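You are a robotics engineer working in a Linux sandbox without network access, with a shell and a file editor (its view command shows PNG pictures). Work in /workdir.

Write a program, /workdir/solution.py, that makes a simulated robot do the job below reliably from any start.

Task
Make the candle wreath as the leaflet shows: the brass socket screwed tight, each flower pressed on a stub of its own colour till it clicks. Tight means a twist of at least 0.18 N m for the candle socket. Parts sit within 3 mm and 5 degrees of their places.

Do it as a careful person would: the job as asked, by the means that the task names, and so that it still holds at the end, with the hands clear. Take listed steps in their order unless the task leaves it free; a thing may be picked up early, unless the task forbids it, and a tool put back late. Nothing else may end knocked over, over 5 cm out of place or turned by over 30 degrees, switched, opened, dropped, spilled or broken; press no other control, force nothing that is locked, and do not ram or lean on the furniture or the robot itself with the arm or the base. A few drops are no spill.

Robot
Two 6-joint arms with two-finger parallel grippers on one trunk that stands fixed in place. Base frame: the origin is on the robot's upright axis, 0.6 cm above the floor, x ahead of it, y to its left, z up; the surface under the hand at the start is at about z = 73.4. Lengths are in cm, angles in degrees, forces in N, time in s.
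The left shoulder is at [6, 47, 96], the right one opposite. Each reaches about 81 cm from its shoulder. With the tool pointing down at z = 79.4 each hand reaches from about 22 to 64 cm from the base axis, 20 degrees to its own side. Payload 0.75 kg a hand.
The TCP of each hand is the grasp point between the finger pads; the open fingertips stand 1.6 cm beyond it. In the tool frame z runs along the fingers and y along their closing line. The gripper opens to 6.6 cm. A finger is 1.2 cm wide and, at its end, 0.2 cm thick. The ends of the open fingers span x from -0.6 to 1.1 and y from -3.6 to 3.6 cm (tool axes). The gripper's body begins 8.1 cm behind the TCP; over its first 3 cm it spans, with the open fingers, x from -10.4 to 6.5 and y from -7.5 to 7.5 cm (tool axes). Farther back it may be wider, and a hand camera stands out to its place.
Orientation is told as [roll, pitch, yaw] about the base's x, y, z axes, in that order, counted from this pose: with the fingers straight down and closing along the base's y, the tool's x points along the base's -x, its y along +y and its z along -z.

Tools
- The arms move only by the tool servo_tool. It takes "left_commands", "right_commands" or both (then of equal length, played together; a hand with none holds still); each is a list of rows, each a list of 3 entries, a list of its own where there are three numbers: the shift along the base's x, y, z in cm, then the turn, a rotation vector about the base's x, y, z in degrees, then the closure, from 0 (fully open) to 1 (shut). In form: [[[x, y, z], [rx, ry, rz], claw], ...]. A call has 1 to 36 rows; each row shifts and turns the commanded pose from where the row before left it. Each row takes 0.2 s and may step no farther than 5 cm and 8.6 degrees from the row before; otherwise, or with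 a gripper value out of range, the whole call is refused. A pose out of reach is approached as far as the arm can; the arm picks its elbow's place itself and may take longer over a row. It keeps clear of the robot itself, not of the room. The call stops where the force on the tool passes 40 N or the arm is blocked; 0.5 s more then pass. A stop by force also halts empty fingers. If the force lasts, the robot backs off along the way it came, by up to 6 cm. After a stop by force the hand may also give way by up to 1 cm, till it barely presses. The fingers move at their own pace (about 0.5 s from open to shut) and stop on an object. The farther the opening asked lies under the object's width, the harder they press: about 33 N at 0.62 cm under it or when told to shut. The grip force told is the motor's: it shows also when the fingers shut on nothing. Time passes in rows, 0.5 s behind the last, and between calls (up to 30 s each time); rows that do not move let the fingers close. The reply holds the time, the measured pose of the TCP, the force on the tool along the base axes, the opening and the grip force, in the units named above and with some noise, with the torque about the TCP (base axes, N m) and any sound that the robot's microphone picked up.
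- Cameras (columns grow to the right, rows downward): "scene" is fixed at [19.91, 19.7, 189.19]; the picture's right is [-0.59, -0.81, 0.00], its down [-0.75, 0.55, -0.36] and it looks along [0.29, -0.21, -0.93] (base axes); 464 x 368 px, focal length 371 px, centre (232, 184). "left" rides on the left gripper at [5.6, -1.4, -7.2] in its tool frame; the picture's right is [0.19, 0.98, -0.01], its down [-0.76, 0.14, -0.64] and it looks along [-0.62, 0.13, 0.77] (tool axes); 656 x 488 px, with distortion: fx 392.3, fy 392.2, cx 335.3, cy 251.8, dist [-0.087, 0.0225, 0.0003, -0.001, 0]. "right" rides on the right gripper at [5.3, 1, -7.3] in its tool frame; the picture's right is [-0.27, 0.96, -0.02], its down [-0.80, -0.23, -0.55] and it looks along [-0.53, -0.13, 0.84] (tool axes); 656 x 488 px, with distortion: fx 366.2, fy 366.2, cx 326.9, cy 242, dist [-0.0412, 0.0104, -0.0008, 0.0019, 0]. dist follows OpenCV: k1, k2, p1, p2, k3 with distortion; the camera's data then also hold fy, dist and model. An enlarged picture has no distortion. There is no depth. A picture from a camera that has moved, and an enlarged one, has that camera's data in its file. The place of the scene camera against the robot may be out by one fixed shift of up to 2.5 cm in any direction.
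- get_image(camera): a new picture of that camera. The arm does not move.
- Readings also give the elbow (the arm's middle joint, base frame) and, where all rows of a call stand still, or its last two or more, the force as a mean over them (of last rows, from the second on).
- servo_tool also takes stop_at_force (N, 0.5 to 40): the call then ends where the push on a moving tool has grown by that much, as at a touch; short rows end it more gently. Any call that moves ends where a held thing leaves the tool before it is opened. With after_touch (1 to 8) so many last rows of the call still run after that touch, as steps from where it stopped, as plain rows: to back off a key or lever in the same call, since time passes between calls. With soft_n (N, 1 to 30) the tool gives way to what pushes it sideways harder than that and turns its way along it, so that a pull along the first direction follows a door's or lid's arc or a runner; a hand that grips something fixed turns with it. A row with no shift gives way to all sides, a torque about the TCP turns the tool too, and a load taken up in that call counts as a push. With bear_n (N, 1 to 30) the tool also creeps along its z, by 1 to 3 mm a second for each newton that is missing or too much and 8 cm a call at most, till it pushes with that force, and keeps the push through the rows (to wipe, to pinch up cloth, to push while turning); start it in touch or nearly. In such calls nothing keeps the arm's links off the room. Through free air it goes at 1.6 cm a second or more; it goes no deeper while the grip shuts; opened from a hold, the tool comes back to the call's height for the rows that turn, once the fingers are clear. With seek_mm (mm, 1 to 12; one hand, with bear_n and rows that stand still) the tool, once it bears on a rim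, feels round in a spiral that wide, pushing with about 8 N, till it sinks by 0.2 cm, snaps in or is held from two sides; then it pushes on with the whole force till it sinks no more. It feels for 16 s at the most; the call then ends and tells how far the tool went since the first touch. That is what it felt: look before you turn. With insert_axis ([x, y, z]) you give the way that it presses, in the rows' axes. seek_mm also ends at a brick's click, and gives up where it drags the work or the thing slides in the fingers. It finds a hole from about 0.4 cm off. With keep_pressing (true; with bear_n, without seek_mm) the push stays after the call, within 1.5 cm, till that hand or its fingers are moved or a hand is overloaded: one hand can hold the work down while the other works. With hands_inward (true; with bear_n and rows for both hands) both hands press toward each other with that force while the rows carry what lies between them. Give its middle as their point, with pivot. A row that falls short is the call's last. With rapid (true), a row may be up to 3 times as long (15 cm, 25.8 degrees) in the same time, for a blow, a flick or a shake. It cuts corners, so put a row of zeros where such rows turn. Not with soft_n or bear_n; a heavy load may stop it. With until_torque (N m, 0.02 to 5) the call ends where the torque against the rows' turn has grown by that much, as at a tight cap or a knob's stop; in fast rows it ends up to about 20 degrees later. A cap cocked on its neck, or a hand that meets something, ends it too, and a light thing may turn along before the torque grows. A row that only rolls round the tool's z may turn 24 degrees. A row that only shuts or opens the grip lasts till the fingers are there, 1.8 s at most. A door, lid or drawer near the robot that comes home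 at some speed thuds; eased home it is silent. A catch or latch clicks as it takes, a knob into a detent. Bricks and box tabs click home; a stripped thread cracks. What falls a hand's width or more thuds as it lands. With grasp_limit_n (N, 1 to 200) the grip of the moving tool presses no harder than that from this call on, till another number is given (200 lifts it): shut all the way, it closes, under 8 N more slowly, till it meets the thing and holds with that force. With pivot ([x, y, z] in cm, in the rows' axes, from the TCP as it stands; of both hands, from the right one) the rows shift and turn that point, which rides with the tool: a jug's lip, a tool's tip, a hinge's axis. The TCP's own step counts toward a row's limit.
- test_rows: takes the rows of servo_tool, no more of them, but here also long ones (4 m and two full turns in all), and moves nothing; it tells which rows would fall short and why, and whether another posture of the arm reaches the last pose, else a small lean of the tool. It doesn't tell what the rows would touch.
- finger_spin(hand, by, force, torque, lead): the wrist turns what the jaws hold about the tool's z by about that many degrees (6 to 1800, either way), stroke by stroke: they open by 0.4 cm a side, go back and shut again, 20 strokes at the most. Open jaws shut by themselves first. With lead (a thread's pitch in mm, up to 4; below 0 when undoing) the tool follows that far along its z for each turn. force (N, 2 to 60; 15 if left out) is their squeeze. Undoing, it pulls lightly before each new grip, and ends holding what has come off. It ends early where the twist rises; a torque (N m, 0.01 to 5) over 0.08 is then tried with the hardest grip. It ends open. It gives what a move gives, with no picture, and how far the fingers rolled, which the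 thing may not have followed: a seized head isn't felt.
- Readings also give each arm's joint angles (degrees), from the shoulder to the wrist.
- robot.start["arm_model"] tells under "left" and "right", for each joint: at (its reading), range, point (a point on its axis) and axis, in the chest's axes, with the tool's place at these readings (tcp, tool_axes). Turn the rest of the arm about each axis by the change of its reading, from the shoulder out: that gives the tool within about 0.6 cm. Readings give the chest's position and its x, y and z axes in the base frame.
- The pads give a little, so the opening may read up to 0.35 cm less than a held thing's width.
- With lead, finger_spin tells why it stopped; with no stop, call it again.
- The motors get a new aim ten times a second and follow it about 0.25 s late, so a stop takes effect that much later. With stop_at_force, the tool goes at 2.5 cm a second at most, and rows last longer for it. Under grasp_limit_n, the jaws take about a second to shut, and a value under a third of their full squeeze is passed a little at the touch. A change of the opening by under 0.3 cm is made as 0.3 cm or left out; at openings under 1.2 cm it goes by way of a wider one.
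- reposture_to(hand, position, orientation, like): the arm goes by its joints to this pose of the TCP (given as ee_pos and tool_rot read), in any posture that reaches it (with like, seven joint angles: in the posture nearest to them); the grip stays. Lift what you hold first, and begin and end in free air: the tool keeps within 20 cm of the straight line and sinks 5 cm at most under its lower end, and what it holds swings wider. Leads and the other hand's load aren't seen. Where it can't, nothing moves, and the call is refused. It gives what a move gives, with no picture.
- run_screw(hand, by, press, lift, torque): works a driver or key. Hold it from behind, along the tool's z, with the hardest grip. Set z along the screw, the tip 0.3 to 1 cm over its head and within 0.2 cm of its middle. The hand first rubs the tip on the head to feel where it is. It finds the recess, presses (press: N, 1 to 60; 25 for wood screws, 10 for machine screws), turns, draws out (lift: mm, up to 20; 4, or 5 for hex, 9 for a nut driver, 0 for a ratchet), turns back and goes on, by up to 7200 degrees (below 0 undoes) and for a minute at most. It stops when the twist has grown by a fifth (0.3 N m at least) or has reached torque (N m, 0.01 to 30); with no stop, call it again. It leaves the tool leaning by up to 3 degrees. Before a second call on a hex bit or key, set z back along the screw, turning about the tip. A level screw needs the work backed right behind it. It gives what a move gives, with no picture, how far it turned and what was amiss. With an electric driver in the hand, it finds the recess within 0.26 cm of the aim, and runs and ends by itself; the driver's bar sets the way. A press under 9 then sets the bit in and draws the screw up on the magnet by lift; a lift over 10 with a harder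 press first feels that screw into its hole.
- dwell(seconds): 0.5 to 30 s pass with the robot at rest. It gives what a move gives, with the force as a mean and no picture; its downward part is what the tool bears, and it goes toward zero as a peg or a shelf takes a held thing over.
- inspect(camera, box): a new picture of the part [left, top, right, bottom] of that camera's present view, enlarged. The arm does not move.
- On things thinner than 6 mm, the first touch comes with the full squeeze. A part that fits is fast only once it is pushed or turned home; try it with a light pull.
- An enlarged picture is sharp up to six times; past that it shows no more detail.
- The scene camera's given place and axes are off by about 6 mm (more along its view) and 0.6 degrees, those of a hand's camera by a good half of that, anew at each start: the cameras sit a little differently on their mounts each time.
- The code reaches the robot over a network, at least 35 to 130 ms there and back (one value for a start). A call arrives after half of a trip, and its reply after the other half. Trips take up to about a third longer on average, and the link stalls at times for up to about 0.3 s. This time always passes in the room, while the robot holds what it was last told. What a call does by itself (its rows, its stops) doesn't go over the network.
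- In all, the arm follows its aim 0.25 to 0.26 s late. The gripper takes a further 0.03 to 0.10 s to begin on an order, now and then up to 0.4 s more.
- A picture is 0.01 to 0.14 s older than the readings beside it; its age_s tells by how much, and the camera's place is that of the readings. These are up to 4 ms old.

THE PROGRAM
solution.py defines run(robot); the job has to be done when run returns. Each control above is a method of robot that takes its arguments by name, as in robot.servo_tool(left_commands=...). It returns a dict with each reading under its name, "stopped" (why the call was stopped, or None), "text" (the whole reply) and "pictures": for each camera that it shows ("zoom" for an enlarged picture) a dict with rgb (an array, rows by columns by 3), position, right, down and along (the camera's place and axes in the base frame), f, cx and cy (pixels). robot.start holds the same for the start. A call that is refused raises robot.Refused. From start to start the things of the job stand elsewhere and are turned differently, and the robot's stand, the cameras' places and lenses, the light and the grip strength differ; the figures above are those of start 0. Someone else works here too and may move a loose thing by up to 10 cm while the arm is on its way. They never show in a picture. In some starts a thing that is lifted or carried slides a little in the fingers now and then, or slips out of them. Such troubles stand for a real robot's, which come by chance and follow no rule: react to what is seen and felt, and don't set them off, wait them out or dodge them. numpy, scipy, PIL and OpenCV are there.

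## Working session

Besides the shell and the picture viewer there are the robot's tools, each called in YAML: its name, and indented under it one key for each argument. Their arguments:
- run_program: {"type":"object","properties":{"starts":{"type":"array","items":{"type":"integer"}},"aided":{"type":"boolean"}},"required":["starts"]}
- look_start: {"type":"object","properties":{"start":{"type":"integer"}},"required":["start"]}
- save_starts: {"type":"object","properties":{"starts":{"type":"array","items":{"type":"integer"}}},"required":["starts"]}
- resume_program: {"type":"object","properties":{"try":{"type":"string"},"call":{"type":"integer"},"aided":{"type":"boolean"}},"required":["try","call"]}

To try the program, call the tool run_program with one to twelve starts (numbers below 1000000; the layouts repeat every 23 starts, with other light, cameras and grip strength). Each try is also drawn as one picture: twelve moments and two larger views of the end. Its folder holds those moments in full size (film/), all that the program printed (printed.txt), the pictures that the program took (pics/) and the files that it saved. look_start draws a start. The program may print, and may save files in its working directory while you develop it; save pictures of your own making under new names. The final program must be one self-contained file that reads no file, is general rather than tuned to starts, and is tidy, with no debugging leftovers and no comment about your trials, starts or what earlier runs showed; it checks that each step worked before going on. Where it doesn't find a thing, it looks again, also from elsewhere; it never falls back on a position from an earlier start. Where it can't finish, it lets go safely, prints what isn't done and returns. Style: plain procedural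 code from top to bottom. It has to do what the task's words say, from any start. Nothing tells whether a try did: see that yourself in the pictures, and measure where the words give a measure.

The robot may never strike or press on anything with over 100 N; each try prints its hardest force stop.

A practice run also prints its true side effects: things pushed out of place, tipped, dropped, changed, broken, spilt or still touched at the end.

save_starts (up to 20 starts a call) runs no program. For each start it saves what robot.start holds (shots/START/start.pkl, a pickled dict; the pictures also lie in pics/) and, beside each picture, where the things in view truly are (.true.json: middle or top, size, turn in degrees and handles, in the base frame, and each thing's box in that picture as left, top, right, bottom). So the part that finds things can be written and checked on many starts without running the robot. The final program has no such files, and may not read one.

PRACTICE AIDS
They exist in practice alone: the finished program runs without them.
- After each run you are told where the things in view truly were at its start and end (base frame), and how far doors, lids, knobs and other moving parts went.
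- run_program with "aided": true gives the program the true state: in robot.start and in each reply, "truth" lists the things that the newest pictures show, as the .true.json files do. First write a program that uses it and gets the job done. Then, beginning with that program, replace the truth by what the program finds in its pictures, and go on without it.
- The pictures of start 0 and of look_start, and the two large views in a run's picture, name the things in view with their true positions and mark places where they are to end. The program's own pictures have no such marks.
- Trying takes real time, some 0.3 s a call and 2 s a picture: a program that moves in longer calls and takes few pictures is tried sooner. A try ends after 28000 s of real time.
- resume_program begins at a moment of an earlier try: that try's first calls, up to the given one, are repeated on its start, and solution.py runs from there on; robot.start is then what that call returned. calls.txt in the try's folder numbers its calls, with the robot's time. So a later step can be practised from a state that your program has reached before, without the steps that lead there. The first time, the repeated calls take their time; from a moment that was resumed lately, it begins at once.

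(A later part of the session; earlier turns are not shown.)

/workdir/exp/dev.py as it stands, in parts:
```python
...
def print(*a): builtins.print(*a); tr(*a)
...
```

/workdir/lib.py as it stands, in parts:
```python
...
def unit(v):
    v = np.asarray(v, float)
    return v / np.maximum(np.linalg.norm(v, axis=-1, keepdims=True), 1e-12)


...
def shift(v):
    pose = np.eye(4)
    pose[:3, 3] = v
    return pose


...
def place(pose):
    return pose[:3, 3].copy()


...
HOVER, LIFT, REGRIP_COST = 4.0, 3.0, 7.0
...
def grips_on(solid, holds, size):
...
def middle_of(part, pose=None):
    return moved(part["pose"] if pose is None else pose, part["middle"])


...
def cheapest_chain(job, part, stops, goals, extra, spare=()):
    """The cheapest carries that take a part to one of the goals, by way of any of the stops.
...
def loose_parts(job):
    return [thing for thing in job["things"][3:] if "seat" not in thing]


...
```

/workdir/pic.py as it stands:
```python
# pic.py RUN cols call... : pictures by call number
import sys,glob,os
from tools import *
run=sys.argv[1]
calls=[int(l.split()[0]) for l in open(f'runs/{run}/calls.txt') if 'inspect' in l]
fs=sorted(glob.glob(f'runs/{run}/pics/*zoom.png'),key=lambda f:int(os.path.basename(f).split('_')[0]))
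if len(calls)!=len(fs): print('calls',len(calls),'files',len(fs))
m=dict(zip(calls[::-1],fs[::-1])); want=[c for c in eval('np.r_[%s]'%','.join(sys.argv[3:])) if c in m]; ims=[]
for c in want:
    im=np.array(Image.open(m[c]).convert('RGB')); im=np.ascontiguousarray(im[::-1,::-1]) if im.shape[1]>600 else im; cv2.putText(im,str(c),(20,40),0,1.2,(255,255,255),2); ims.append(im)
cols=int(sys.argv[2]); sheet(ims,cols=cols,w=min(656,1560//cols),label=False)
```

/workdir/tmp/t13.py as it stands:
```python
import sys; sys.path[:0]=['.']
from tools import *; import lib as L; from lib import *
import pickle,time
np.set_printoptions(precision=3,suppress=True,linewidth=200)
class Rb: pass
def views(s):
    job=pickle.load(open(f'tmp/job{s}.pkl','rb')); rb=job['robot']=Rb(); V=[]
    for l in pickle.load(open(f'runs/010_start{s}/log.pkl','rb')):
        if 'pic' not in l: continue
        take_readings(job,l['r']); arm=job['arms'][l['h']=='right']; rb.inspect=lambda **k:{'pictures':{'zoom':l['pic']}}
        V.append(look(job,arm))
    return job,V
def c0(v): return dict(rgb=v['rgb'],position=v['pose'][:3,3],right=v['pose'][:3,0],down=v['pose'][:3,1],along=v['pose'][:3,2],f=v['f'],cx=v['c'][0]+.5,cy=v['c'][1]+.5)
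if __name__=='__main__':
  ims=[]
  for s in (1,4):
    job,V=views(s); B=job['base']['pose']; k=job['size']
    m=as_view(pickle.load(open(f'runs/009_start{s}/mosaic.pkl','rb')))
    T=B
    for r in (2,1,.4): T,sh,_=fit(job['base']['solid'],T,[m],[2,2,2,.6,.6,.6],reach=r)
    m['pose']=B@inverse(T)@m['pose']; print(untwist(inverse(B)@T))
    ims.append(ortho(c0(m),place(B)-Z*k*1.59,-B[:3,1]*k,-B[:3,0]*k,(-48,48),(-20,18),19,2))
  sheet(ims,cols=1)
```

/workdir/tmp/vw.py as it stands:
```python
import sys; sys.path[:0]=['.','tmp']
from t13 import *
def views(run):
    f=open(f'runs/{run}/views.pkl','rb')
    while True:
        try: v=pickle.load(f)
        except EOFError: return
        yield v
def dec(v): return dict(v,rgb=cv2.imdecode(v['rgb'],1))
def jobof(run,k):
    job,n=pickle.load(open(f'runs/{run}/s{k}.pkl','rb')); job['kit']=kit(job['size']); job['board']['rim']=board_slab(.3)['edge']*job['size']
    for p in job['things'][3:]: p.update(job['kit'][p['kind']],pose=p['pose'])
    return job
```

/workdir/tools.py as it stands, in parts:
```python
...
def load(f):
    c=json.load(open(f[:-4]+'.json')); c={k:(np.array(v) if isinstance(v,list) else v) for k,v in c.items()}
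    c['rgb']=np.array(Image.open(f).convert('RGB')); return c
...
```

View /workdir/tmp/a.png

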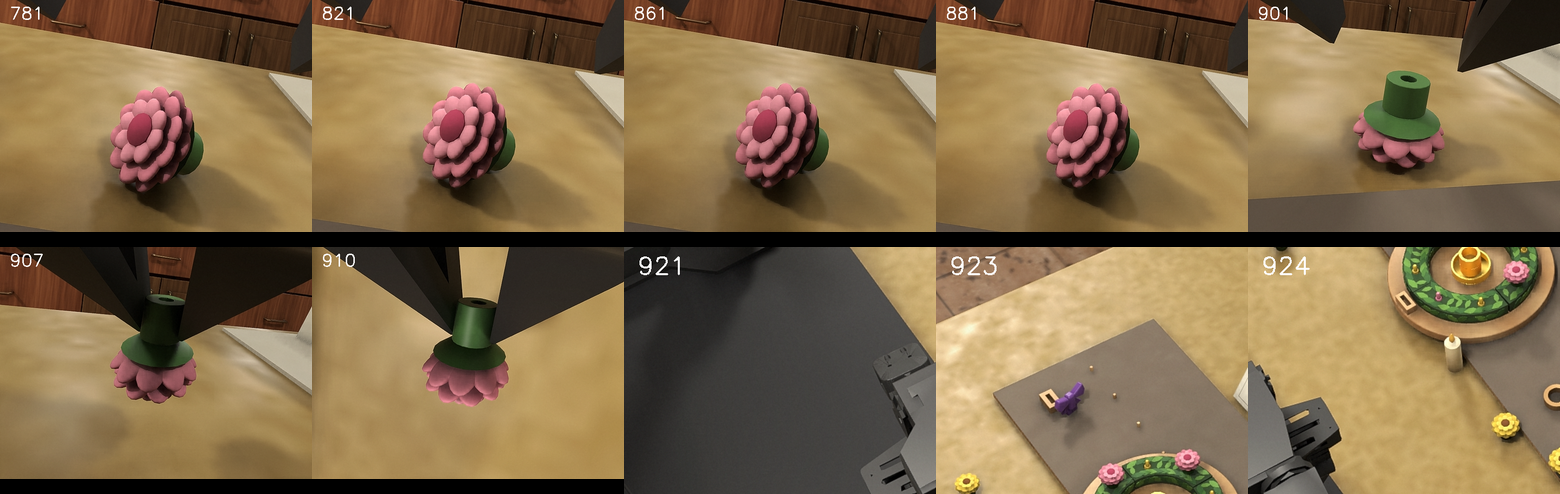

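```bash
cd /workdir && python3 pic.py 042_start105 4 941:956; sed -n 1,135p src/40_arms.py
```

```text
# ---------------------------------------------------------------- the arms
# Joint angles run from the waist to the wrist. "q" are the true ones; the motors read q - zero.

SIDES = {"left": -1, "right": 1}
SHOULDERS = {"left": shift([6, 47, 96]), "right": shift([6, -47, 96])}
UPPER_ARM, FOREARM, HAND_LENGTH = np.array([6.0, 0.0, 30.0]), 30.0, 19.98
FINGERS_DOWN = np.diag([-1.0, 1, -1, 1])
JOINTS_LOW, JOINTS_HIGH = np.array([-120, -50, 24, -140, 16, -165]), np.array([120, 68.5, 150, 140, 120, 165])
SAG, DEAD_BAND = np.array([0, 1.1, 0.45, 0, 0.1, 0]), np.array([0.14, 0.8, 0.2, 0.1, 0.03, 0.05])
STIFFNESS = np.array([120, 255, 227, 65, 120, 30])
OPENING, FINGERTIP = 6.6, np.array([0.33, 0.0, 1.47])
FINGER_SECTIONS = [(-8.1, -2.4, 2.4, 0.6, 2.9), (-5.0, -2.9, 2.5, 0.55, 2.9), (-3.0, -1.76, 1.71, 0.43, 2.12),
                   (1.47, -0.17, 0.83, 0.0, 0.15)]
FINGER_RINGS = np.array([np.c_[rectangle(*section[1:]), [section[0]] * 4] for section in FINGER_SECTIONS])
FINGERS = {side: [hull(rings.reshape(-1, 3) * [1, side, 1]) for rings in (FINGER_RINGS[:3], FINGER_RINGS[2:])]
           for side in (-1, 1)}
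LINK_HULLS = [[hull(block(-3, 9, -5.5, 5.5, 0, 33))],
              [hull(block(-3, 3, -5.5, 5.5, -3, 9)), hull(block(-2.8, 2.8, -3.8, 3.8, 9, 33))],
              [hull(block(-2.5, 2.5, -7.8, 7.8, -11.5, -7.8)), hull(block(-3.6, 3.6, -4.5, 4.5, -23, -10.4)),
               hull(block(-10.8, -3, -2.6, 2.6, -15, -9.3))]]
CAMERA_HULL = hull(block(-1.3, 1.3, -1.3, 1.3, -2.4, -0.05))


class Trouble(Exception):
    """A step that did not work."""


def links(q):
    """The poses of upper arm, forearm and tool against the shoulder."""
    upper = turn(Z * q[0]) @ turn(Y * q[1])
    fore = upper @ shift(UPPER_ARM) @ turn(Y * q[2]) @ turn(Z * q[3])
    return upper, fore, fore @ shift(Z * FOREARM) @ turn(Y * q[4]) @ turn(Z * q[5]) @ shift(Z * HAND_LENGTH)


def joints_for(tools):
    """The joint angles for tool poses given against the shoulder; too far a pose gets a straight arm."""
    x, y, z = np.moveaxis(tools[..., :3, 3] - HAND_LENGTH * tools[..., :3, 2], -1, 0)
    far, upper, crank = np.sqrt(x * x + y * y + z * z), length(UPPER_ARM), np.arctan2(UPPER_ARM[0], UPPER_ARM[2])
    waist = np.arctan2(y, x)
    shoulder = np.arccos(z / far) - np.arccos(np.clip((far ** 2 + upper ** 2 - FOREARM ** 2) / (2 * far * upper), -1, 1))
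    elbow = np.arccos(np.clip((far ** 2 - upper ** 2 - FOREARM ** 2) / (2 * upper * FOREARM), -1, 1))
    slope = shoulder + elbow
    along = np.stack([np.cos(waist) * np.sin(slope), np.sin(waist) * np.sin(slope), np.cos(slope)], axis=-1)
    across = np.stack([-np.sin(waist), np.cos(waist), 0 * waist], axis=-1)
    m = np.stack([np.cross(across, along), across, along], axis=-2) @ tools[..., :3, :3]
    wrist = [np.arctan2(m[..., 1, 2], m[..., 0, 2]), np.arccos(np.clip(m[..., 2, 2], -1, 1)),
             np.arctan2(m[..., 2, 1], -m[..., 2, 0])]
    return np.degrees(np.stack([waist, shoulder - crank, elbow + crank] + wrist, axis=-1))


def tool_at(arm, q):
    return arm["mount"] @ links(q)[2]


def reach(arm, tools):
    return joints_for(inverse(arm["mount"]) @ tools)


def in_range(q, slack=0):
    return np.all((q >= JOINTS_LOW - slack) & (q <= JOINTS_HIGH + slack), axis=-1)


def parked(arm):
    return np.array([85.0 * SIDES[arm["hand"]], -25, 115, 0, 90, 0])


def other(job, arm):
    return next(each for each in job["arms"] if each is not arm)


def nearest_arm(job, point):
    return min(job["arms"], key=lambda arm: length(place(arm["mount"]) - point))


def fingertips(width):
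    """The ends of the fingers as a solid in the tool frame."""
    rings = np.r_[FINGER_RINGS[2:], [np.tile(FINGER_RINGS[-1].mean(0), (4, 1))]] + Y * width / 2
    return joined([loft((rings * [1, side, 1])[:, ::side], "other", 0.1) for side in (-1, 1)])


def arm_hulls(arm, q, width):
    """The convex pieces of an arm, each with its pose; the fingers come first."""
    frames = [arm["mount"] @ frame for frame in links(q)]
    fingers = [(piece, frames[2] @ shift(Y * side * width / 2)) for side in (-1, 1) for piece in FINGERS[side]]
    body = [(piece, frame) for pieces, frame in zip(LINK_HULLS, frames) for piece in pieces]
    return fingers + body + [(CAMERA_HULL, frames[2] @ arm["eye"])]


def new_arm(robot, hand):
    model = robot.start["arm_model"][hand]
    tool = shift(robot.start[hand + "_ee_pos"])
    tool[:3, :3] = Rotation.from_matrix(np.transpose(model["tool_axes"])).as_matrix()
    lens = as_view(robot.start["pictures"][hand])
    eye = inverse(tool) @ lens["pose"]
    return {"hand": hand, "mount": SHOULDERS[hand], "zero": np.zeros(6), "lens": lens, "eye": eye, "told_eye": eye,
            "aim": joints_for(inverse(SHOULDERS[hand]) @ tool) - SAG, "way": np.zeros(6),
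            "claw": 0.0, "load": None, "grip": None, "booked": []}


def listen(job, reply):
    job["heard"] += " ".join(line for line in reply["text"].splitlines() if line.startswith("heard"))


def take_readings(job, reply):
    job["reply"] = reply
    listen(job, reply)
    for arm in job["arms"]:
        hand = arm["hand"]
        tool = shift(reply[hand + "_ee_pos"])
        tool[:3, :3] = Rotation.from_euler("xyz", reply[hand + "_tool_rot"], degrees=True).as_matrix()
        arm["read"] = joints_for(inverse(SHOULDERS[hand]) @ tool @ FINGERS_DOWN)
        arm["q"] = arm["read"] + arm["zero"]
        arm["tool"] = tool_at(arm, arm["q"])
        arm["width"] = reply[hand + "_gripper_width"]
        arm["force"] = np.array(reply.get(hand + "_mean force", reply[hand + "_contact_force"]))
        arm["twist"] = reply[hand + "_moment"][2]
        if arm["load"]:
            arm["load"]["pose"] = arm["tool"] @ arm["grip"]


def rows_between(arm, start, end, pace):
    """Rows that take the aim along a straight line in joint space, by up to pace degrees each."""
    count = int(np.abs(end - start)[:5].max() / pace) + 1
    while True:
        tools = [links(q)[2] for q in np.linspace(start, end, count + 1)]
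        steps = [(place(b) - place(a), turn_vector(b @ inverse(a))) for a, b in zip(tools, tools[1:])]
        if all(length(step) < 4.9 and length(spin) < 8.5 for step, spin in steps):
            return [[step.tolist(), spin.tolist(), arm["claw"]] for step, spin in steps]
        count += 1


def steer(job, arm, aims, pace, rest=0, **options):
    """Send the motors through these aims. Tells whether the whole way was played."""
    rows = []
    for aim in aims:
```

View /workdir/tmp/a.png

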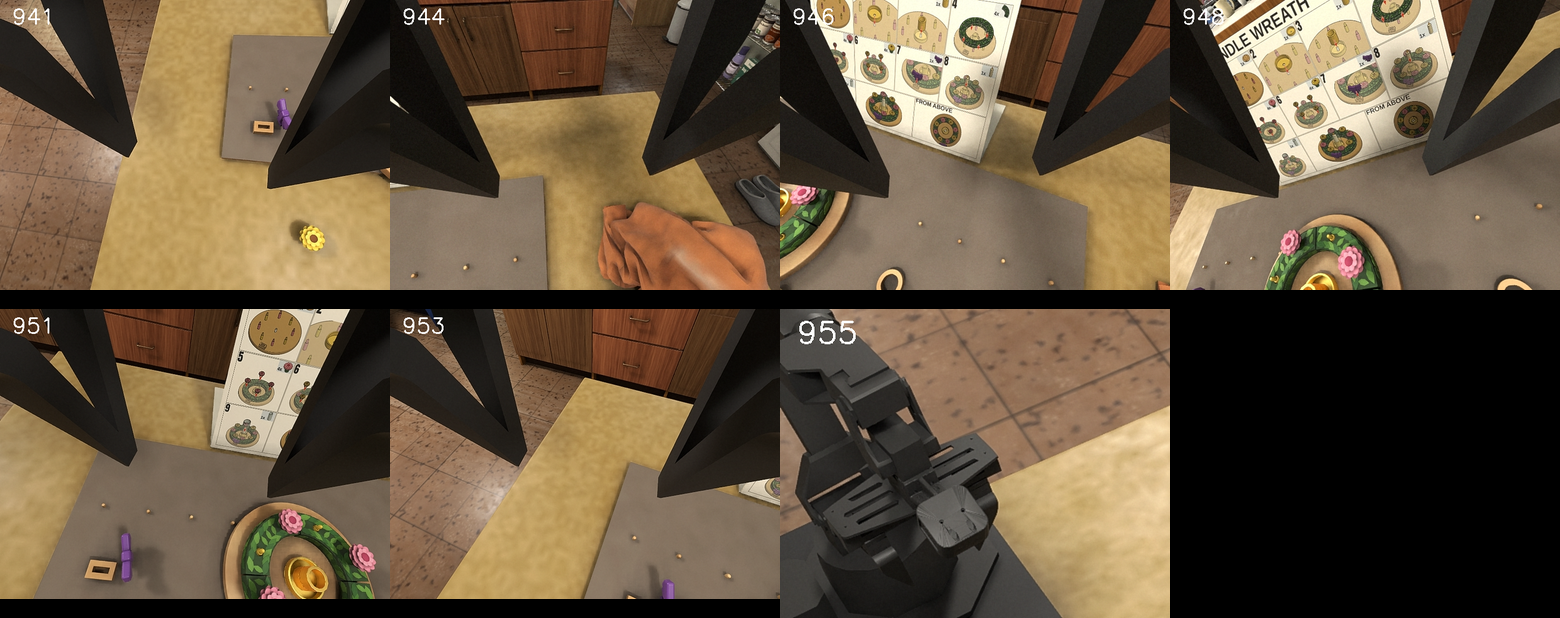

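save_starts:
  starts: [1002,1025,1048,1071,1094,1117,1140,1163,1186,1209,1232,1255,1278,1301,1324,1347,1370,1393,1416,1439]

```text
shots/1002: start.pkl, pics/000_scene.true.json, pics/000_right.true.json, pics/000_left.true.json
shots/1025: start.pkl, pics/000_scene.true.json, pics/000_right.true.json, pics/000_left.true.json
shots/1048: start.pkl, pics/000_scene.true.json, pics/000_right.true.json, pics/000_left.true.json
shots/1071: start.pkl, pics/000_scene.true.json, pics/000_right.true.json, pics/000_left.true.json
shots/1094: start.pkl, pics/000_scene.true.json, pics/000_right.true.json, pics/000_left.true.json
shots/1117: start.pkl, pics/000_scene.true.json, pics/000_right.true.json, pics/000_left.true.json
shots/1140: start.pkl, pics/000_scene.true.json, pics/000_right.true.json, pics/000_left.true.json
shots/1163: start.pkl, pics/000_scene.true.json, pics/000_right.true.json, pics/000_left.true.json
shots/1186: start.pkl, pics/000_scene.true.json, pics/000_right.true.json, pics/000_left.true.json
shots/1209: start.pkl, pics/000_scene.true.json, pics/000_right.true.json, pics/000_left.true.json
shots/1232: start.pkl, pics/000_scene.true.json, pics/000_right.true.json, pics/000_left.true.json
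shots/1255: start.pkl, pics/000_scene.true.json, pics/000_right.true.json, pics/000_left.true.json
shots/1278: start.pkl, pics/000_scene.true.json, pics/000_right.true.json, pics/000_left.true.json
shots/1301: start.pkl, pics/000_scene.true.json, pics/000_right.true.json, pics/000_left.true.json
shots/1324: start.pkl, pics/000_scene.true.json, pics/000_right.true.json, pics/000_left.true.json
shots/1347: start.pkl, pics/000_scene.true.json, pics/000_right.true.json, pics/000_left.true.json
shots/1370: start.pkl, pics/000_scene.true.json, pics/000_right.true.json, pics/000_left.true.json
shots/1393: start.pkl, pics/000_scene.true.json, pics/000_right.true.json, pics/000_left.true.json
shots/1416: start.pkl, pics/000_scene.true.json, pics/000_right.true.json, pics/000_left.true.json
shots/1439: start.pkl, pics/000_scene.true.json, pics/000_right.true.json, pics/000_left.true.json
```

```bash
cd /workdir; cat tmp/t1.py; ls shots/1002 shots/1002/pics; python3 -c "
import json;print(str(json.load(open('shots/1002/pics/000_scene.true.json')))[:600])"
```

```text
import json,sys,pickle
for s in map(int,sys.argv[1:]):
    d=json.load(open(f'shots/{s}/pics/000_scene.true.json'))
    st=pickle.load(open(f'shots/{s}/start.pkl','rb'))
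    print('start',s,len(d['things']),st['left_ee_pos'],st['right_ee_pos'],st['pictures']['scene']['position'],st['pictures']['scene']['f'])
    print('  '+'; '.join(f"{t['name'].split()[0][:4]}{t['name'].split()[-1][:3]} {t['centre'][0]},{t['centre'][1]},{t['centre'][2]} y{t['yaw']:.0f}"+(f" TILT{t['tilt']}" if t['tilt'] else '') for t in d['things']))
    print('   ',{t['name'].split()[-1]:t['size'] for t in d['things']})
shots/1002:
pics
start.pkl

shots/1002/pics:
000_left.json
000_left.png
000_left.true.json
000_right.json
000_right.png
000_right.true.json
000_scene.json
000_scene.png
000_scene.true.json
{'time_s': 0.0, 'things': [{'name': 'leafy arc', 'centre': [71.4, 40.5, 76.9], 'size': [12.9, 5.1, 2.1], 'yaw': -63.0, 'tilt': 0, 'foot_top_z': [75.9, 78.0], 'box': [136, 132, 167, 154]}, {'name': 'leafy arc', 'centre': [65.6, 15.5, 76.9], 'size': [12.9, 5.1, 2.1], 'yaw': -50.0, 'tilt': 0, 'foot_top_z': [75.9, 78.0], 'box': [208, 136, 232, 162]}, {'name': 'leafy arc', 'centre': [63.6, -16.7, 76.9], 'size': [12.9, 5.1, 2.1], 'yaw': -119.0, 'tilt': 0, 'foot_top_z': [75.9, 78.0], 'box': [289, 136, 322, 155]}, {'name': 'leafy arc', 'centre': [64.8, -41.6, 76.9], 'size': [12.9, 5.1, 2.1], 'yaw': 89
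```

```bash
cd /workdir && cat > tmp/t78.py <<'E'
import json,glob,numpy as np,collections
R=collections.defaultdict(list)
for f in glob.glob('shots/*/pics/000_scene.true.json'):
    s=int(f.split('/')[1]); T=json.load(open(f))['things']
    far=lambda t:np.hypot(t['centre'][0]-6,abs(t['centre'][1])-47)
    t=max([t for t in T if 'arc' not in t['name'] and 'base' not in t['name']],key=far)
    R[s%23].append('%d:%s%.1f'%(s,t['name'].split()[-1][:2],far(t)))
for k in sorted(R): print(k,*R[k])
E
python3 tmp/t78.py; python3 - <<'E'
import json
for s in (13,1002,1025,1048):
    try: print(s,[(t['centre'],t['yaw']) for t in json.load(open(f'/workdir/shots/{s}/pics/000_scene.true.json'))['things'][:4]])
    except Exception as e: print(e)
E
cat > /tmp/x.py <<'E'
import sys; sys.path[:0]=['/workdir/tmp']
from vw import *
for r in('040_start13','041_start36','038_start77','040_start12','041_start35'):
    job=jobof(r,0 if r[2]!='1' else 9); print(r,[middle_of(p)[:2].round(1).tolist() for p in loose_parts(job) if p['kind']=='arc'],'%.3f'%job['size'])
E
python3 /tmp/x.py
```

```text
0 23:fl55.5 46:fl55.5 0:fl55.5
1 24:fl67.0 47:fl67.0 1:fl67.0
2 2:fl67.0 25:fl67.0
3 3:fl71.6 26:fl71.6
4 27:fl69.6 4:fl69.6
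5 5:bo68.6 28:bo68.6
6 6:ri53.3 29:ri53.3 52:ri53.3
7 30:fl65.8 53:fl65.8 7:fl65.8
8 8:bo70.5 31:bo70.5
9 9:fl70.6 32:fl70.6
10 33:fl66.6 10:fl66.6
11 11:fl65.6 34:fl65.6
13 1140:fl73.8 1347:fl73.8 1048:fl73.8 1324:fl73.8 1301:fl73.8 1117:fl73.8 1163:fl73.8 1002:fl73.8 1071:fl73.8 1209:fl73.8 1393:fl73.8 1370:fl73.8 1025:fl73.8 1255:fl73.8 1278:fl73.8 1416:fl73.8 1439:fl73.8 1186:fl73.8 1094:fl73.8 1232:fl73.8
[Errno 2] No such file or directory: '/workdir/shots/13/pics/000_scene.true.json'
1002 [([71.4, 40.5, 76.9], -63.0), ([65.6, 15.5, 76.9], -50.0), ([63.6, -16.7, 76.9], -119.0), ([64.8, -41.6, 76.9], 89.0)]
1025 [([71.4, 40.5, 76.9], -63.0), ([65.6, 15.5, 76.9], -50.0), ([63.6, -16.7, 76.9], -119.0), ([64.8, -41.6, 76.9], 89.0)]
1048 [([71.4, 40.5, 76.9], -63.0), ([65.6, 15.5, 76.9], -50.0), ([63.6, -16.7, 76.9], -119.0), ([64.8, -41.6, 76.9], 89.0)]
040_start13 [[64.9, -41.2], [65.7, 16.0], [71.5, 41.0], [63.8, -16.3]] 0.943
041_start36 [[30.0, 22.1], [63.9, -16.3], [65.7, 16.0], [71.5, 41.1]] 0.945
038_start77 [[71.8, 47.1], [65.4, 23.8], [64.8, -14.4], [66.3, -35.7]] 1.001
040_start12 [[70.9, -45.3], [58.7, -46.7], [65.5, 5.3], [70.2, 21.0]] 0.965
041_start35 [[70.8, -45.3], [65.5, 5.3], [58.7, -46.6], [34.6, 37.3]] 0.965
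```

```bash
cd /workdir; cat > tmp/t79.py <<'E'
from vw import *
import glob
from multiprocessing import Pool
def one(r):
    job=jobof('040_start13',0); o=jobof(r[5:],0); job['arms']=o['arms']; job['failed']=[]
    p=max([e for e in loose_parts(job) if 'flower' in e['kind']],key=lambda e:middle_of(e)[0]); a=job['arms'][0]
    out=unit((middle_of(p)-place(a['mount']))*[1,1,0]); P=p['pose']; res=[]
    for holds in ([(Z*2.3,Y,3.85,0)],[(X+Z*2.3,Y,3.85,0)],[(X*1.2+Z*2.5,Y,3.85,0)]):
        p.update(grips_on(p['solid'],holds,job['size'])); d=-3
        while d<4:
            p['pose']=shift(out*d)@P
            if not cheapest_chain(job,p,[],[(p['pose'],LIFT,0)],0.,loose_parts(job))[1]: break
            d+=.25
        res.append(d-.25)
    return r[5:],res,a['zero'][1:3].round(1),place(a['eye']).round(1),place(a['mount']).round(1)
with Pool(2) as pool:
    for x in pool.map(one,sorted(glob.glob('runs/037*')+glob.glob('runs/040*'))): print(*x)
E
time python3 tmp/t79.py; sed -n 135,228p src/40_arms.py
```

```text
037_start28 [0.0, 0.75, 1.0] [-0.  -0.1] [ 4.5 -1.4 -7. ] [ 6.  47.1 96. ]
037_start30 [-0.5, 0.5, 1.25] [-0.1 -0.1] [ 5.  -1.5 -6.8] [ 6.  46.8 96. ]
037_start46 [-0.5, 0.5, 0.75] [0.1 0. ] [ 5.4 -1.4 -7. ] [ 5.9 46.7 96. ]
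037_start47 [0.0, 1.0, 1.25] [ 0.1 -0.3] [ 5.  -1.8 -7.3] [ 6.  46.8 96. ]
037_start48 [-0.25, 0.75, 1.0] [-0.   0.2] [ 5.4 -1.5 -7.6] [ 6.  47.2 96. ]
037_start49 [-0.25, 0.75, 1.25] [-0.3 -0.2] [ 5.3 -1.5 -7.5] [ 6.  46.7 95.9]
037_start56 [-0.25, 0.5, 1.25] [ 0.2 -0.4] [ 5.8 -2.2 -8. ] [ 6.  46.9 96. ]
037_start57 [0.0, 0.75, 1.0] [ 0.5 -0.4] [ 4.8 -1.4 -6.9] [ 5.9 46.7 96. ]
040_start12 [0.0, 0.75, 1.0] [0.1 0.1] [ 5.  -1.3 -7.4] [ 6.  46.8 96. ]
040_start13 [0.0, 1.0, 1.25] [-0.2 -0.3] [ 4.3 -1.4 -7.1] [ 6.  47.  95.9]
040_start14 [-0.25, 0.5, 1.25] [-0.2 -0.5] [ 4.7 -2.  -6.5] [ 6.  47.1 96. ]
040_start15 [-0.5, 0.5, 0.75] [ 0.2 -0.3] [ 4.9 -2.3 -6.6] [ 6.2 47.1 96.1]
040_start16 [0.0, 1.0, 1.25] [ 0.3 -1.1] [ 4.8 -1.2 -7.5] [ 6.  47.1 95.9]
040_start17 [-0.25, 0.75, 1.0] [ 0.1 -0.4] [ 4.1 -1.2 -6.6] [ 6.  47.2 96. ]
040_start18 [0.0, 1.0, 1.25] [-0.  -0.2] [ 5.  -1.7 -7.3] [ 5.9 46.7 95.9]
040_start19 [0.0, 0.75, 1.0] [-0.   0.4] [ 4.8 -1.2 -7. ] [ 6.  46.9 96. ]
040_start20 [-0.5, 0.5, 0.75] [-0.3  0.2] [ 6.  -1.5 -7.4] [ 6.1 47.2 96. ]
040_start21 [-0.5, 0.5, 0.75] [0.1 0.1] [ 5.4 -1.  -6.9] [ 6. 47. 96.]
040_start22 [-0.25, 0.75, 1.0] [0.3 0. ] [ 5.1 -0.9 -7.4] [ 6. 47. 96.]
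    for aim in aims:
        aim = np.minimum(np.maximum(aim, JOINTS_LOW - 6), JOINTS_HIGH + [6, 1.3, 6, 6, 5, 6])
        rows += rows_between(arm, arm["aim"], aim, pace)
        arm["aim"] = aim
    rows += [[[0, 0, 0], [0, 0, 0], arm["claw"]]] * rest
    for first in range(0, len(rows), 36):
        reply = job["robot"].servo_tool(**{arm["hand"] + "_commands": rows[first:first + 36]}, **options)
        take_readings(job, reply)
        stopped = reply["stopped"] or "out of reach" in reply["text"]
        if stopped:
            arm["aim"] = arm["read"] - SAG
        if arm["load"] and arm["width"] < 0.35:
            lost, arm["load"] = arm["load"], None
            raise Trouble("the %s has slipped out of the fingers" % lost["kind"])
        if stopped:
            return False
    return True


def glide(job, arm, path, pace=7.0, rest=0, learn=0.7, **options):
    """Move through true joint angles. The aim leads by sag and friction; a miss in free air corrects it."""
    aims, last = [], arm["q"]
    for q in path:
        way = np.where(np.abs(q - last) > 0.06, np.sign(q - last), arm["way"])
        if way[1] != arm["way"][1]:
            aims.append(last - arm["zero"] - SAG + way * DEAD_BAND)
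        aims.append(q - arm["zero"] - SAG + way * DEAD_BAND)
        arm["way"], last = way, q
    done = steer(job, arm, aims, pace, rest, **options)
    if done:
        miss = untwist(inverse(arm["tool"]) @ tool_at(arm, last))
        arm["aim"] = arm["aim"] - learn * (last - arm["q"]) / max(1, length(miss[:3]) / 1.5, length(miss[3:]) / 2.5)
    return done


def set_jaws(arm, width):
    """The jaws go to this width with the next move."""
    arm["claw"] = float(np.clip(1 - width / OPENING, 0, 1))


def line(start, end, step):
    """Poses along a straight line."""
    way, spin = place(end) - place(start), turn_vector(end @ inverse(start))
    shares = np.linspace(0, 1, int(max(length(way), length(spin) / 4) / step) + 2)[1:]
    return np.array([shift(way * share) @ turn(spin * share, place(start)) @ start for share in shares])


def move(job, arm, goal, step=1.0, learn=0.7):
    """Take the tool along a straight line."""
    path = reach(arm, line(arm["tool"], goal, step))
    if not in_range(path[-1], 5):
        raise Trouble("the %s arm does not reach its goal" % arm["hand"])
    return glide(job, arm, path, rest=1, learn=learn)


def raised(arm, q, height=5.0):
    """The posture with the tool about this much higher, by the shoulder alone."""
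    return q - np.eye(6)[1] * np.degrees(height / length((place(tool_at(arm, q)) - place(arm["mount"]))[:2]))


def bent(q, elbow):
    """The posture with the wrist drawn toward the shoulder till the elbow has at least this angle."""
    return q + max(elbow - q[2], 0) * np.array([0, -0.5, 1, 0, -0.5, 0])


def overstretched(job, arm):
    """Whether the elbow or the wrist has come straight or has flipped over."""
    angles = job["reply"][arm["hand"] + "_joint angles"]
    return angles[3] < 16 or angles[5] < 3


def reposture(job, arm, q):
    """Go to these readings by the joints, which also works from an overstretched posture."""
    hand, tool = arm["hand"], SHOULDERS[arm["hand"]] @ links(q)[2]
    orientation = Rotation.from_matrix((tool @ FINGERS_DOWN)[:3, :3]).as_euler("xyz", degrees=True)
    like = np.insert(q * np.where([1, 0, 0, 1, 0, 1], SIDES[hand], 1), 2, 0)
    take_readings(job, job["robot"].reposture_to(hand=hand, position=place(tool).tolist(),
                                                 orientation=orientation.tolist(), like=like.tolist()))
    arm["aim"] = q


def work_jaws(job, arm, width, force=200):
    set_jaws(arm, width)
    steer(job, arm, [], 1, rest=2, grasp_limit_n=force)


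def push(job, arm, goal, point, force, **options):
    """Keep the tool at the goal and press down at a point, by setting each soft joint's aim beyond it."""
    q = reach(arm, goal)
    local = moved(inverse(goal), point)
    drops = np.array([point[2] - moved(tool_at(arm, q + step), local)[2] for step in np.eye(6) * 0.1]) / 0.1
    return glide(job, arm, [q + force * drops * np.degrees(1) ** 2 / 100 / STIFFNESS], 0.6, 2, 0, **options)


real	0m20.694s
user	0m38.833s
sys	0m0.247s
```

```bash
cd /workdir && grep -n "def flower_solid" -A8 src/25_models.py; grep -n "draw_nearer" runs/041_start35/trace.txt | head -8; n=$(grep -n "draw_nearer" runs/041_start35/trace.txt | sed -n 4p | cut -d: -f1); sed -n "$n,+9p" runs/041_start35/trace.txt | cut -c1-200; c=$(grep "draw_nearer" runs/041_start35/trace.txt | head -6 | sed 's/ *#\([0-9]*\).*/\1+1:\1+4/' | tr '\n' ','); python3 pic.py 041_start35 5 $c
```

```text
71:def flower_solid(colour):
72-    stem = [(0, 1.1), (0.32, 1.1), (0.32, 0), (0.88, 0), (0.92, 1.31), (1.6, 1.69), (1.3, 1.98)]
73-    petals = [(1.84, 2.23), (1.2, 2.48), (1.76, 2.73), (0.9, 2.77), (1.24, 2.97), (0.616, 2.99)]
74-    return lathe(stem + petals + [(0.35, 3.18), (0, 3.22)], ["green"] * 6 + [colour] * 6 + ["other"] * 2, 24)
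75-
76-
77-def slab(corners, half, bevel):
78-    """A piece of the bow: a convex, counter-clockwise polygon in the x-z plane, with bevelled edges."""
79-    outer = np.array(corners, float)
30:  #99 draw_nearer ring
35:  #125 draw_nearer ring
40:  #152 draw_nearer ring
50:  #179 draw_nearer ring
52:  #181 draw_nearer ring
54:  #183 draw_nearer ring
64:  #209 draw_nearer ring
71:  #215 draw_nearer ring
  #179 draw_nearer ring
    fit[9] ring [ 0.07 -0.06  0.39  9.95 -0.44  1.58] [0.69] at [-14.84  23.75  -1.25] tilt 163.8 w []
  #181 draw_nearer ring
    fit[10] ring [  0.12  -0.04  -0.33   6.09 -11.63   3.81] [0.8] at [-14.8   23.67  -1.59] tilt 158.4 w []
  #183 draw_nearer ring
    fit[11] ring [-0.05 -0.01 -0.02  0.04 -6.04  0.82] [0.85] at [-14.88  23.65  -1.63] tilt 152.7 w []
      move  z79.43 [ 0.07  0.04 -0.12] [-0.1  0.2  0.2] [-4.1  2.9  3.3]
      move  z78.73 [-0.05  0.04 -0.04] [0.3 0.2 0. ] [-1.4  2.3  3.1]
  #203 survey ring
  #205 grasp ring left wide 6.6
```

View /workdir/tmp/a.png

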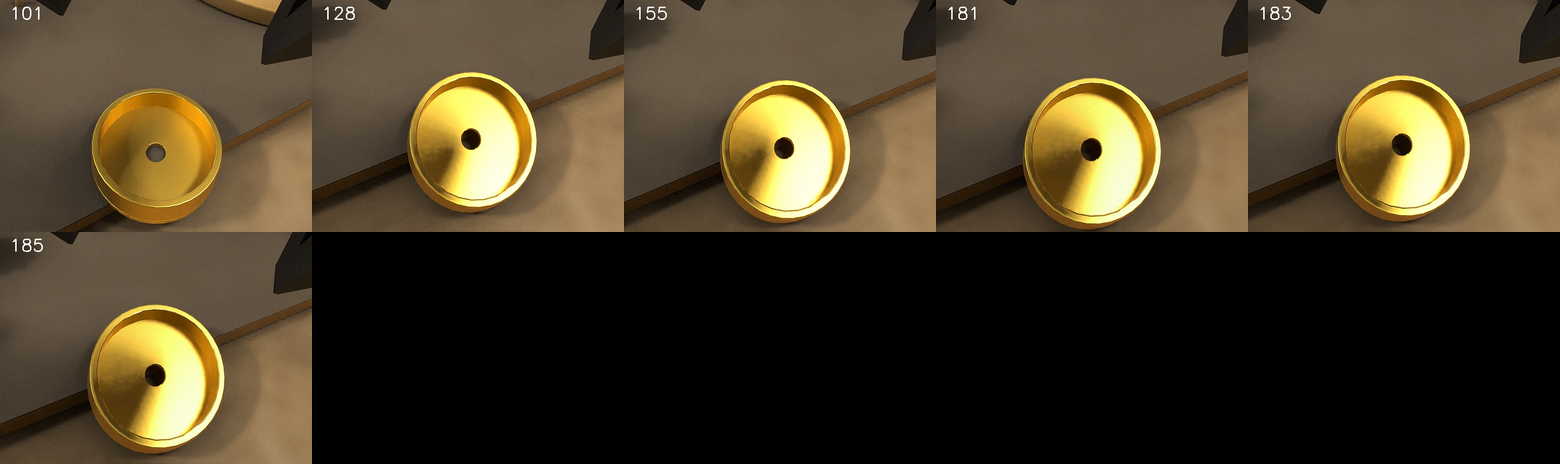

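```bash
cd /workdir && grep -c "draw_nearer arc" runs/041_start35/trace.txt; n=$(grep -n "draw_nearer arc" runs/041_start35/trace.txt | sed -n 1p | cut -d: -f1); sed -n "$((n-22)),+38p" runs/041_start35/trace.txt | cut -c1-150; c=$(grep "draw_nearer arc" runs/041_start35/trace.txt | head -5 | sed 's/ *#\([0-9]*\).*/\1+1:\1+4/' | tr '\n' ','); python3 pic.py 041_start35 5 $c
```

```text
60
      move* z81.51 [-0.03 -0.03 -0.13] [ 0.1 -0.   0.1] [3.3 3.9 1.9]
    base #893 [0.69 0.58 0.69 0.58] [-0.03  0.   -0.09] [array([-0.01,  0.01,  0.03]), array([-0.11, -0.  , -0.13])]
    fit[138] arc [ 0.    0.01  0.01 -0.04 -0.07  0.18] [0.71 0.73] at [-5.52  5.44  1.73] tilt 0.2 w [3.45]
    fit[140] arc [ 0.    0.   -0.   -0.   -0.01 -0.02] [0.71 0.73] at [-5.52  5.44  1.73] tilt 0.2 w [3.45]
  #893 press_home right arc
      move* z80.98 [-0.05 -0.    0.02] [ 0.1 -0.3 -0. ] [-1.  -1.6  2.3]
      move* z80.58 [-0.02  0.05  0.01] [ 0.1 -0.3  0.1] [0.2 0.2 2.4]
      move* z80.18 [-0.02  0.07 -0.03] [ 0.1 -0.3  0.1] [-0.3 -0.5  2.1]
      move* z79.78 [-0.03  0.1   0.05] [ 0.1 -0.2  0.1] [-1.1 -0.1  2.8]
      move* z79.38 [-0.02  0.1   0.44] [ 0.1 -0.3  0.1] [0.5 0.3 8.6]
      push 4 z79.78 [-0.    0.07 -0.04] [ 0.3 -0.3 -0.2] [0.6 1.6 9.3] q5 9 tw -0.02
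    base #901 [0.7  0.56 0.7  0.56] [-0.    0.   -0.07] [array([-0.  ,  0.03,  0.04]), array([-0.09,  0.  , -0.14])]
    fit[140] arc [-0.02 -0.02 -0.01 -0.69  0.49 -0.02] [0.77 0.74] at [-5.47  5.55  0.13] tilt 0.7 w [3.45]
    fit[142] arc [ 0.    0.   -0.    0.01 -0.   -0.  ] [0.77 0.74] at [-5.47  5.55  0.13] tilt 0.7 w [3.45]
  #901 open_hand right
      jaws 5.45 tw before 0.02
  #904 check arc
    base #906 [0.72 0.78 0.72 0.78] [ 0.04 -0.02  0.03] [array([0.04, 0.01, 0.02]), array([-0.02, -0.01, -0.08])]
    fit[142] arc [0.   0.04 0.04 0.26 0.07 0.48] [0.82 0.85] at [-5.47  5.51  0.1 ] tilt 0.3 w []
RESULT arc [0.04 0.04 0.55]
CHECKPOINT s14 906 t 1709.2
STEP arc
  #906 draw_nearer arc
    fit[144] arc [-0.1  -0.01 -0.04 -0.2  -0.15 -0.81] [0.47] at [-15.23  47.02   0.97] tilt 90.3 w []
  #909 draw_nearer arc
    fit[145] arc [ 0.12 -0.07 -0.11  0.05 -0.06  0.34] [0.41] at [-15.1   46.97   0.86] tilt 90.2 w []
      move  z82.60 [0.04 0.17 0.02] [-0.   0.5  0.1] [-3.1  1.1  2.5]
      move  z81.90 [ 0.11 -0.    0.07] [-0.1  0.   0. ] [0.1 0.1 3.6]
  #929 survey arc
  #931 draw_nearer arc
    fit[146] arc [-0.01 -0.04 -0.14 -0.26 -0.19 -0.41] [0.47] at [-15.12  46.99   0.87] tilt 90.3 w []
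  #934 draw_nearer arc
    fit[147] arc [ 0.11 -0.09 -0.07  0.12 -0.04  0.15] [0.43] at [-14.99  46.91   0.79] tilt 90.2 w []
      move  z82.53 [-0.35  0.08 -0.3 ] [0.2 1.  0. ] [-3.2  0.8  2.4]
      move  z81.83 [-0.09  0.01 -0.07] [ 0.1  0.5 -0.1] [0.5 0.2 3.2]
  #954 survey arc
  #956 draw_nearer arc
    fit[148] arc [ 0.16 -0.29  0.14  0.21 -0.14 -1.69] [0.38] at [-14.63  46.07   1.14] tilt 89.9 w []
      move  z82.88 [ 0.09 -0.03 -0.11] [ 0.4  0.3 -0.1] [-4.4  1.   1.6]
```

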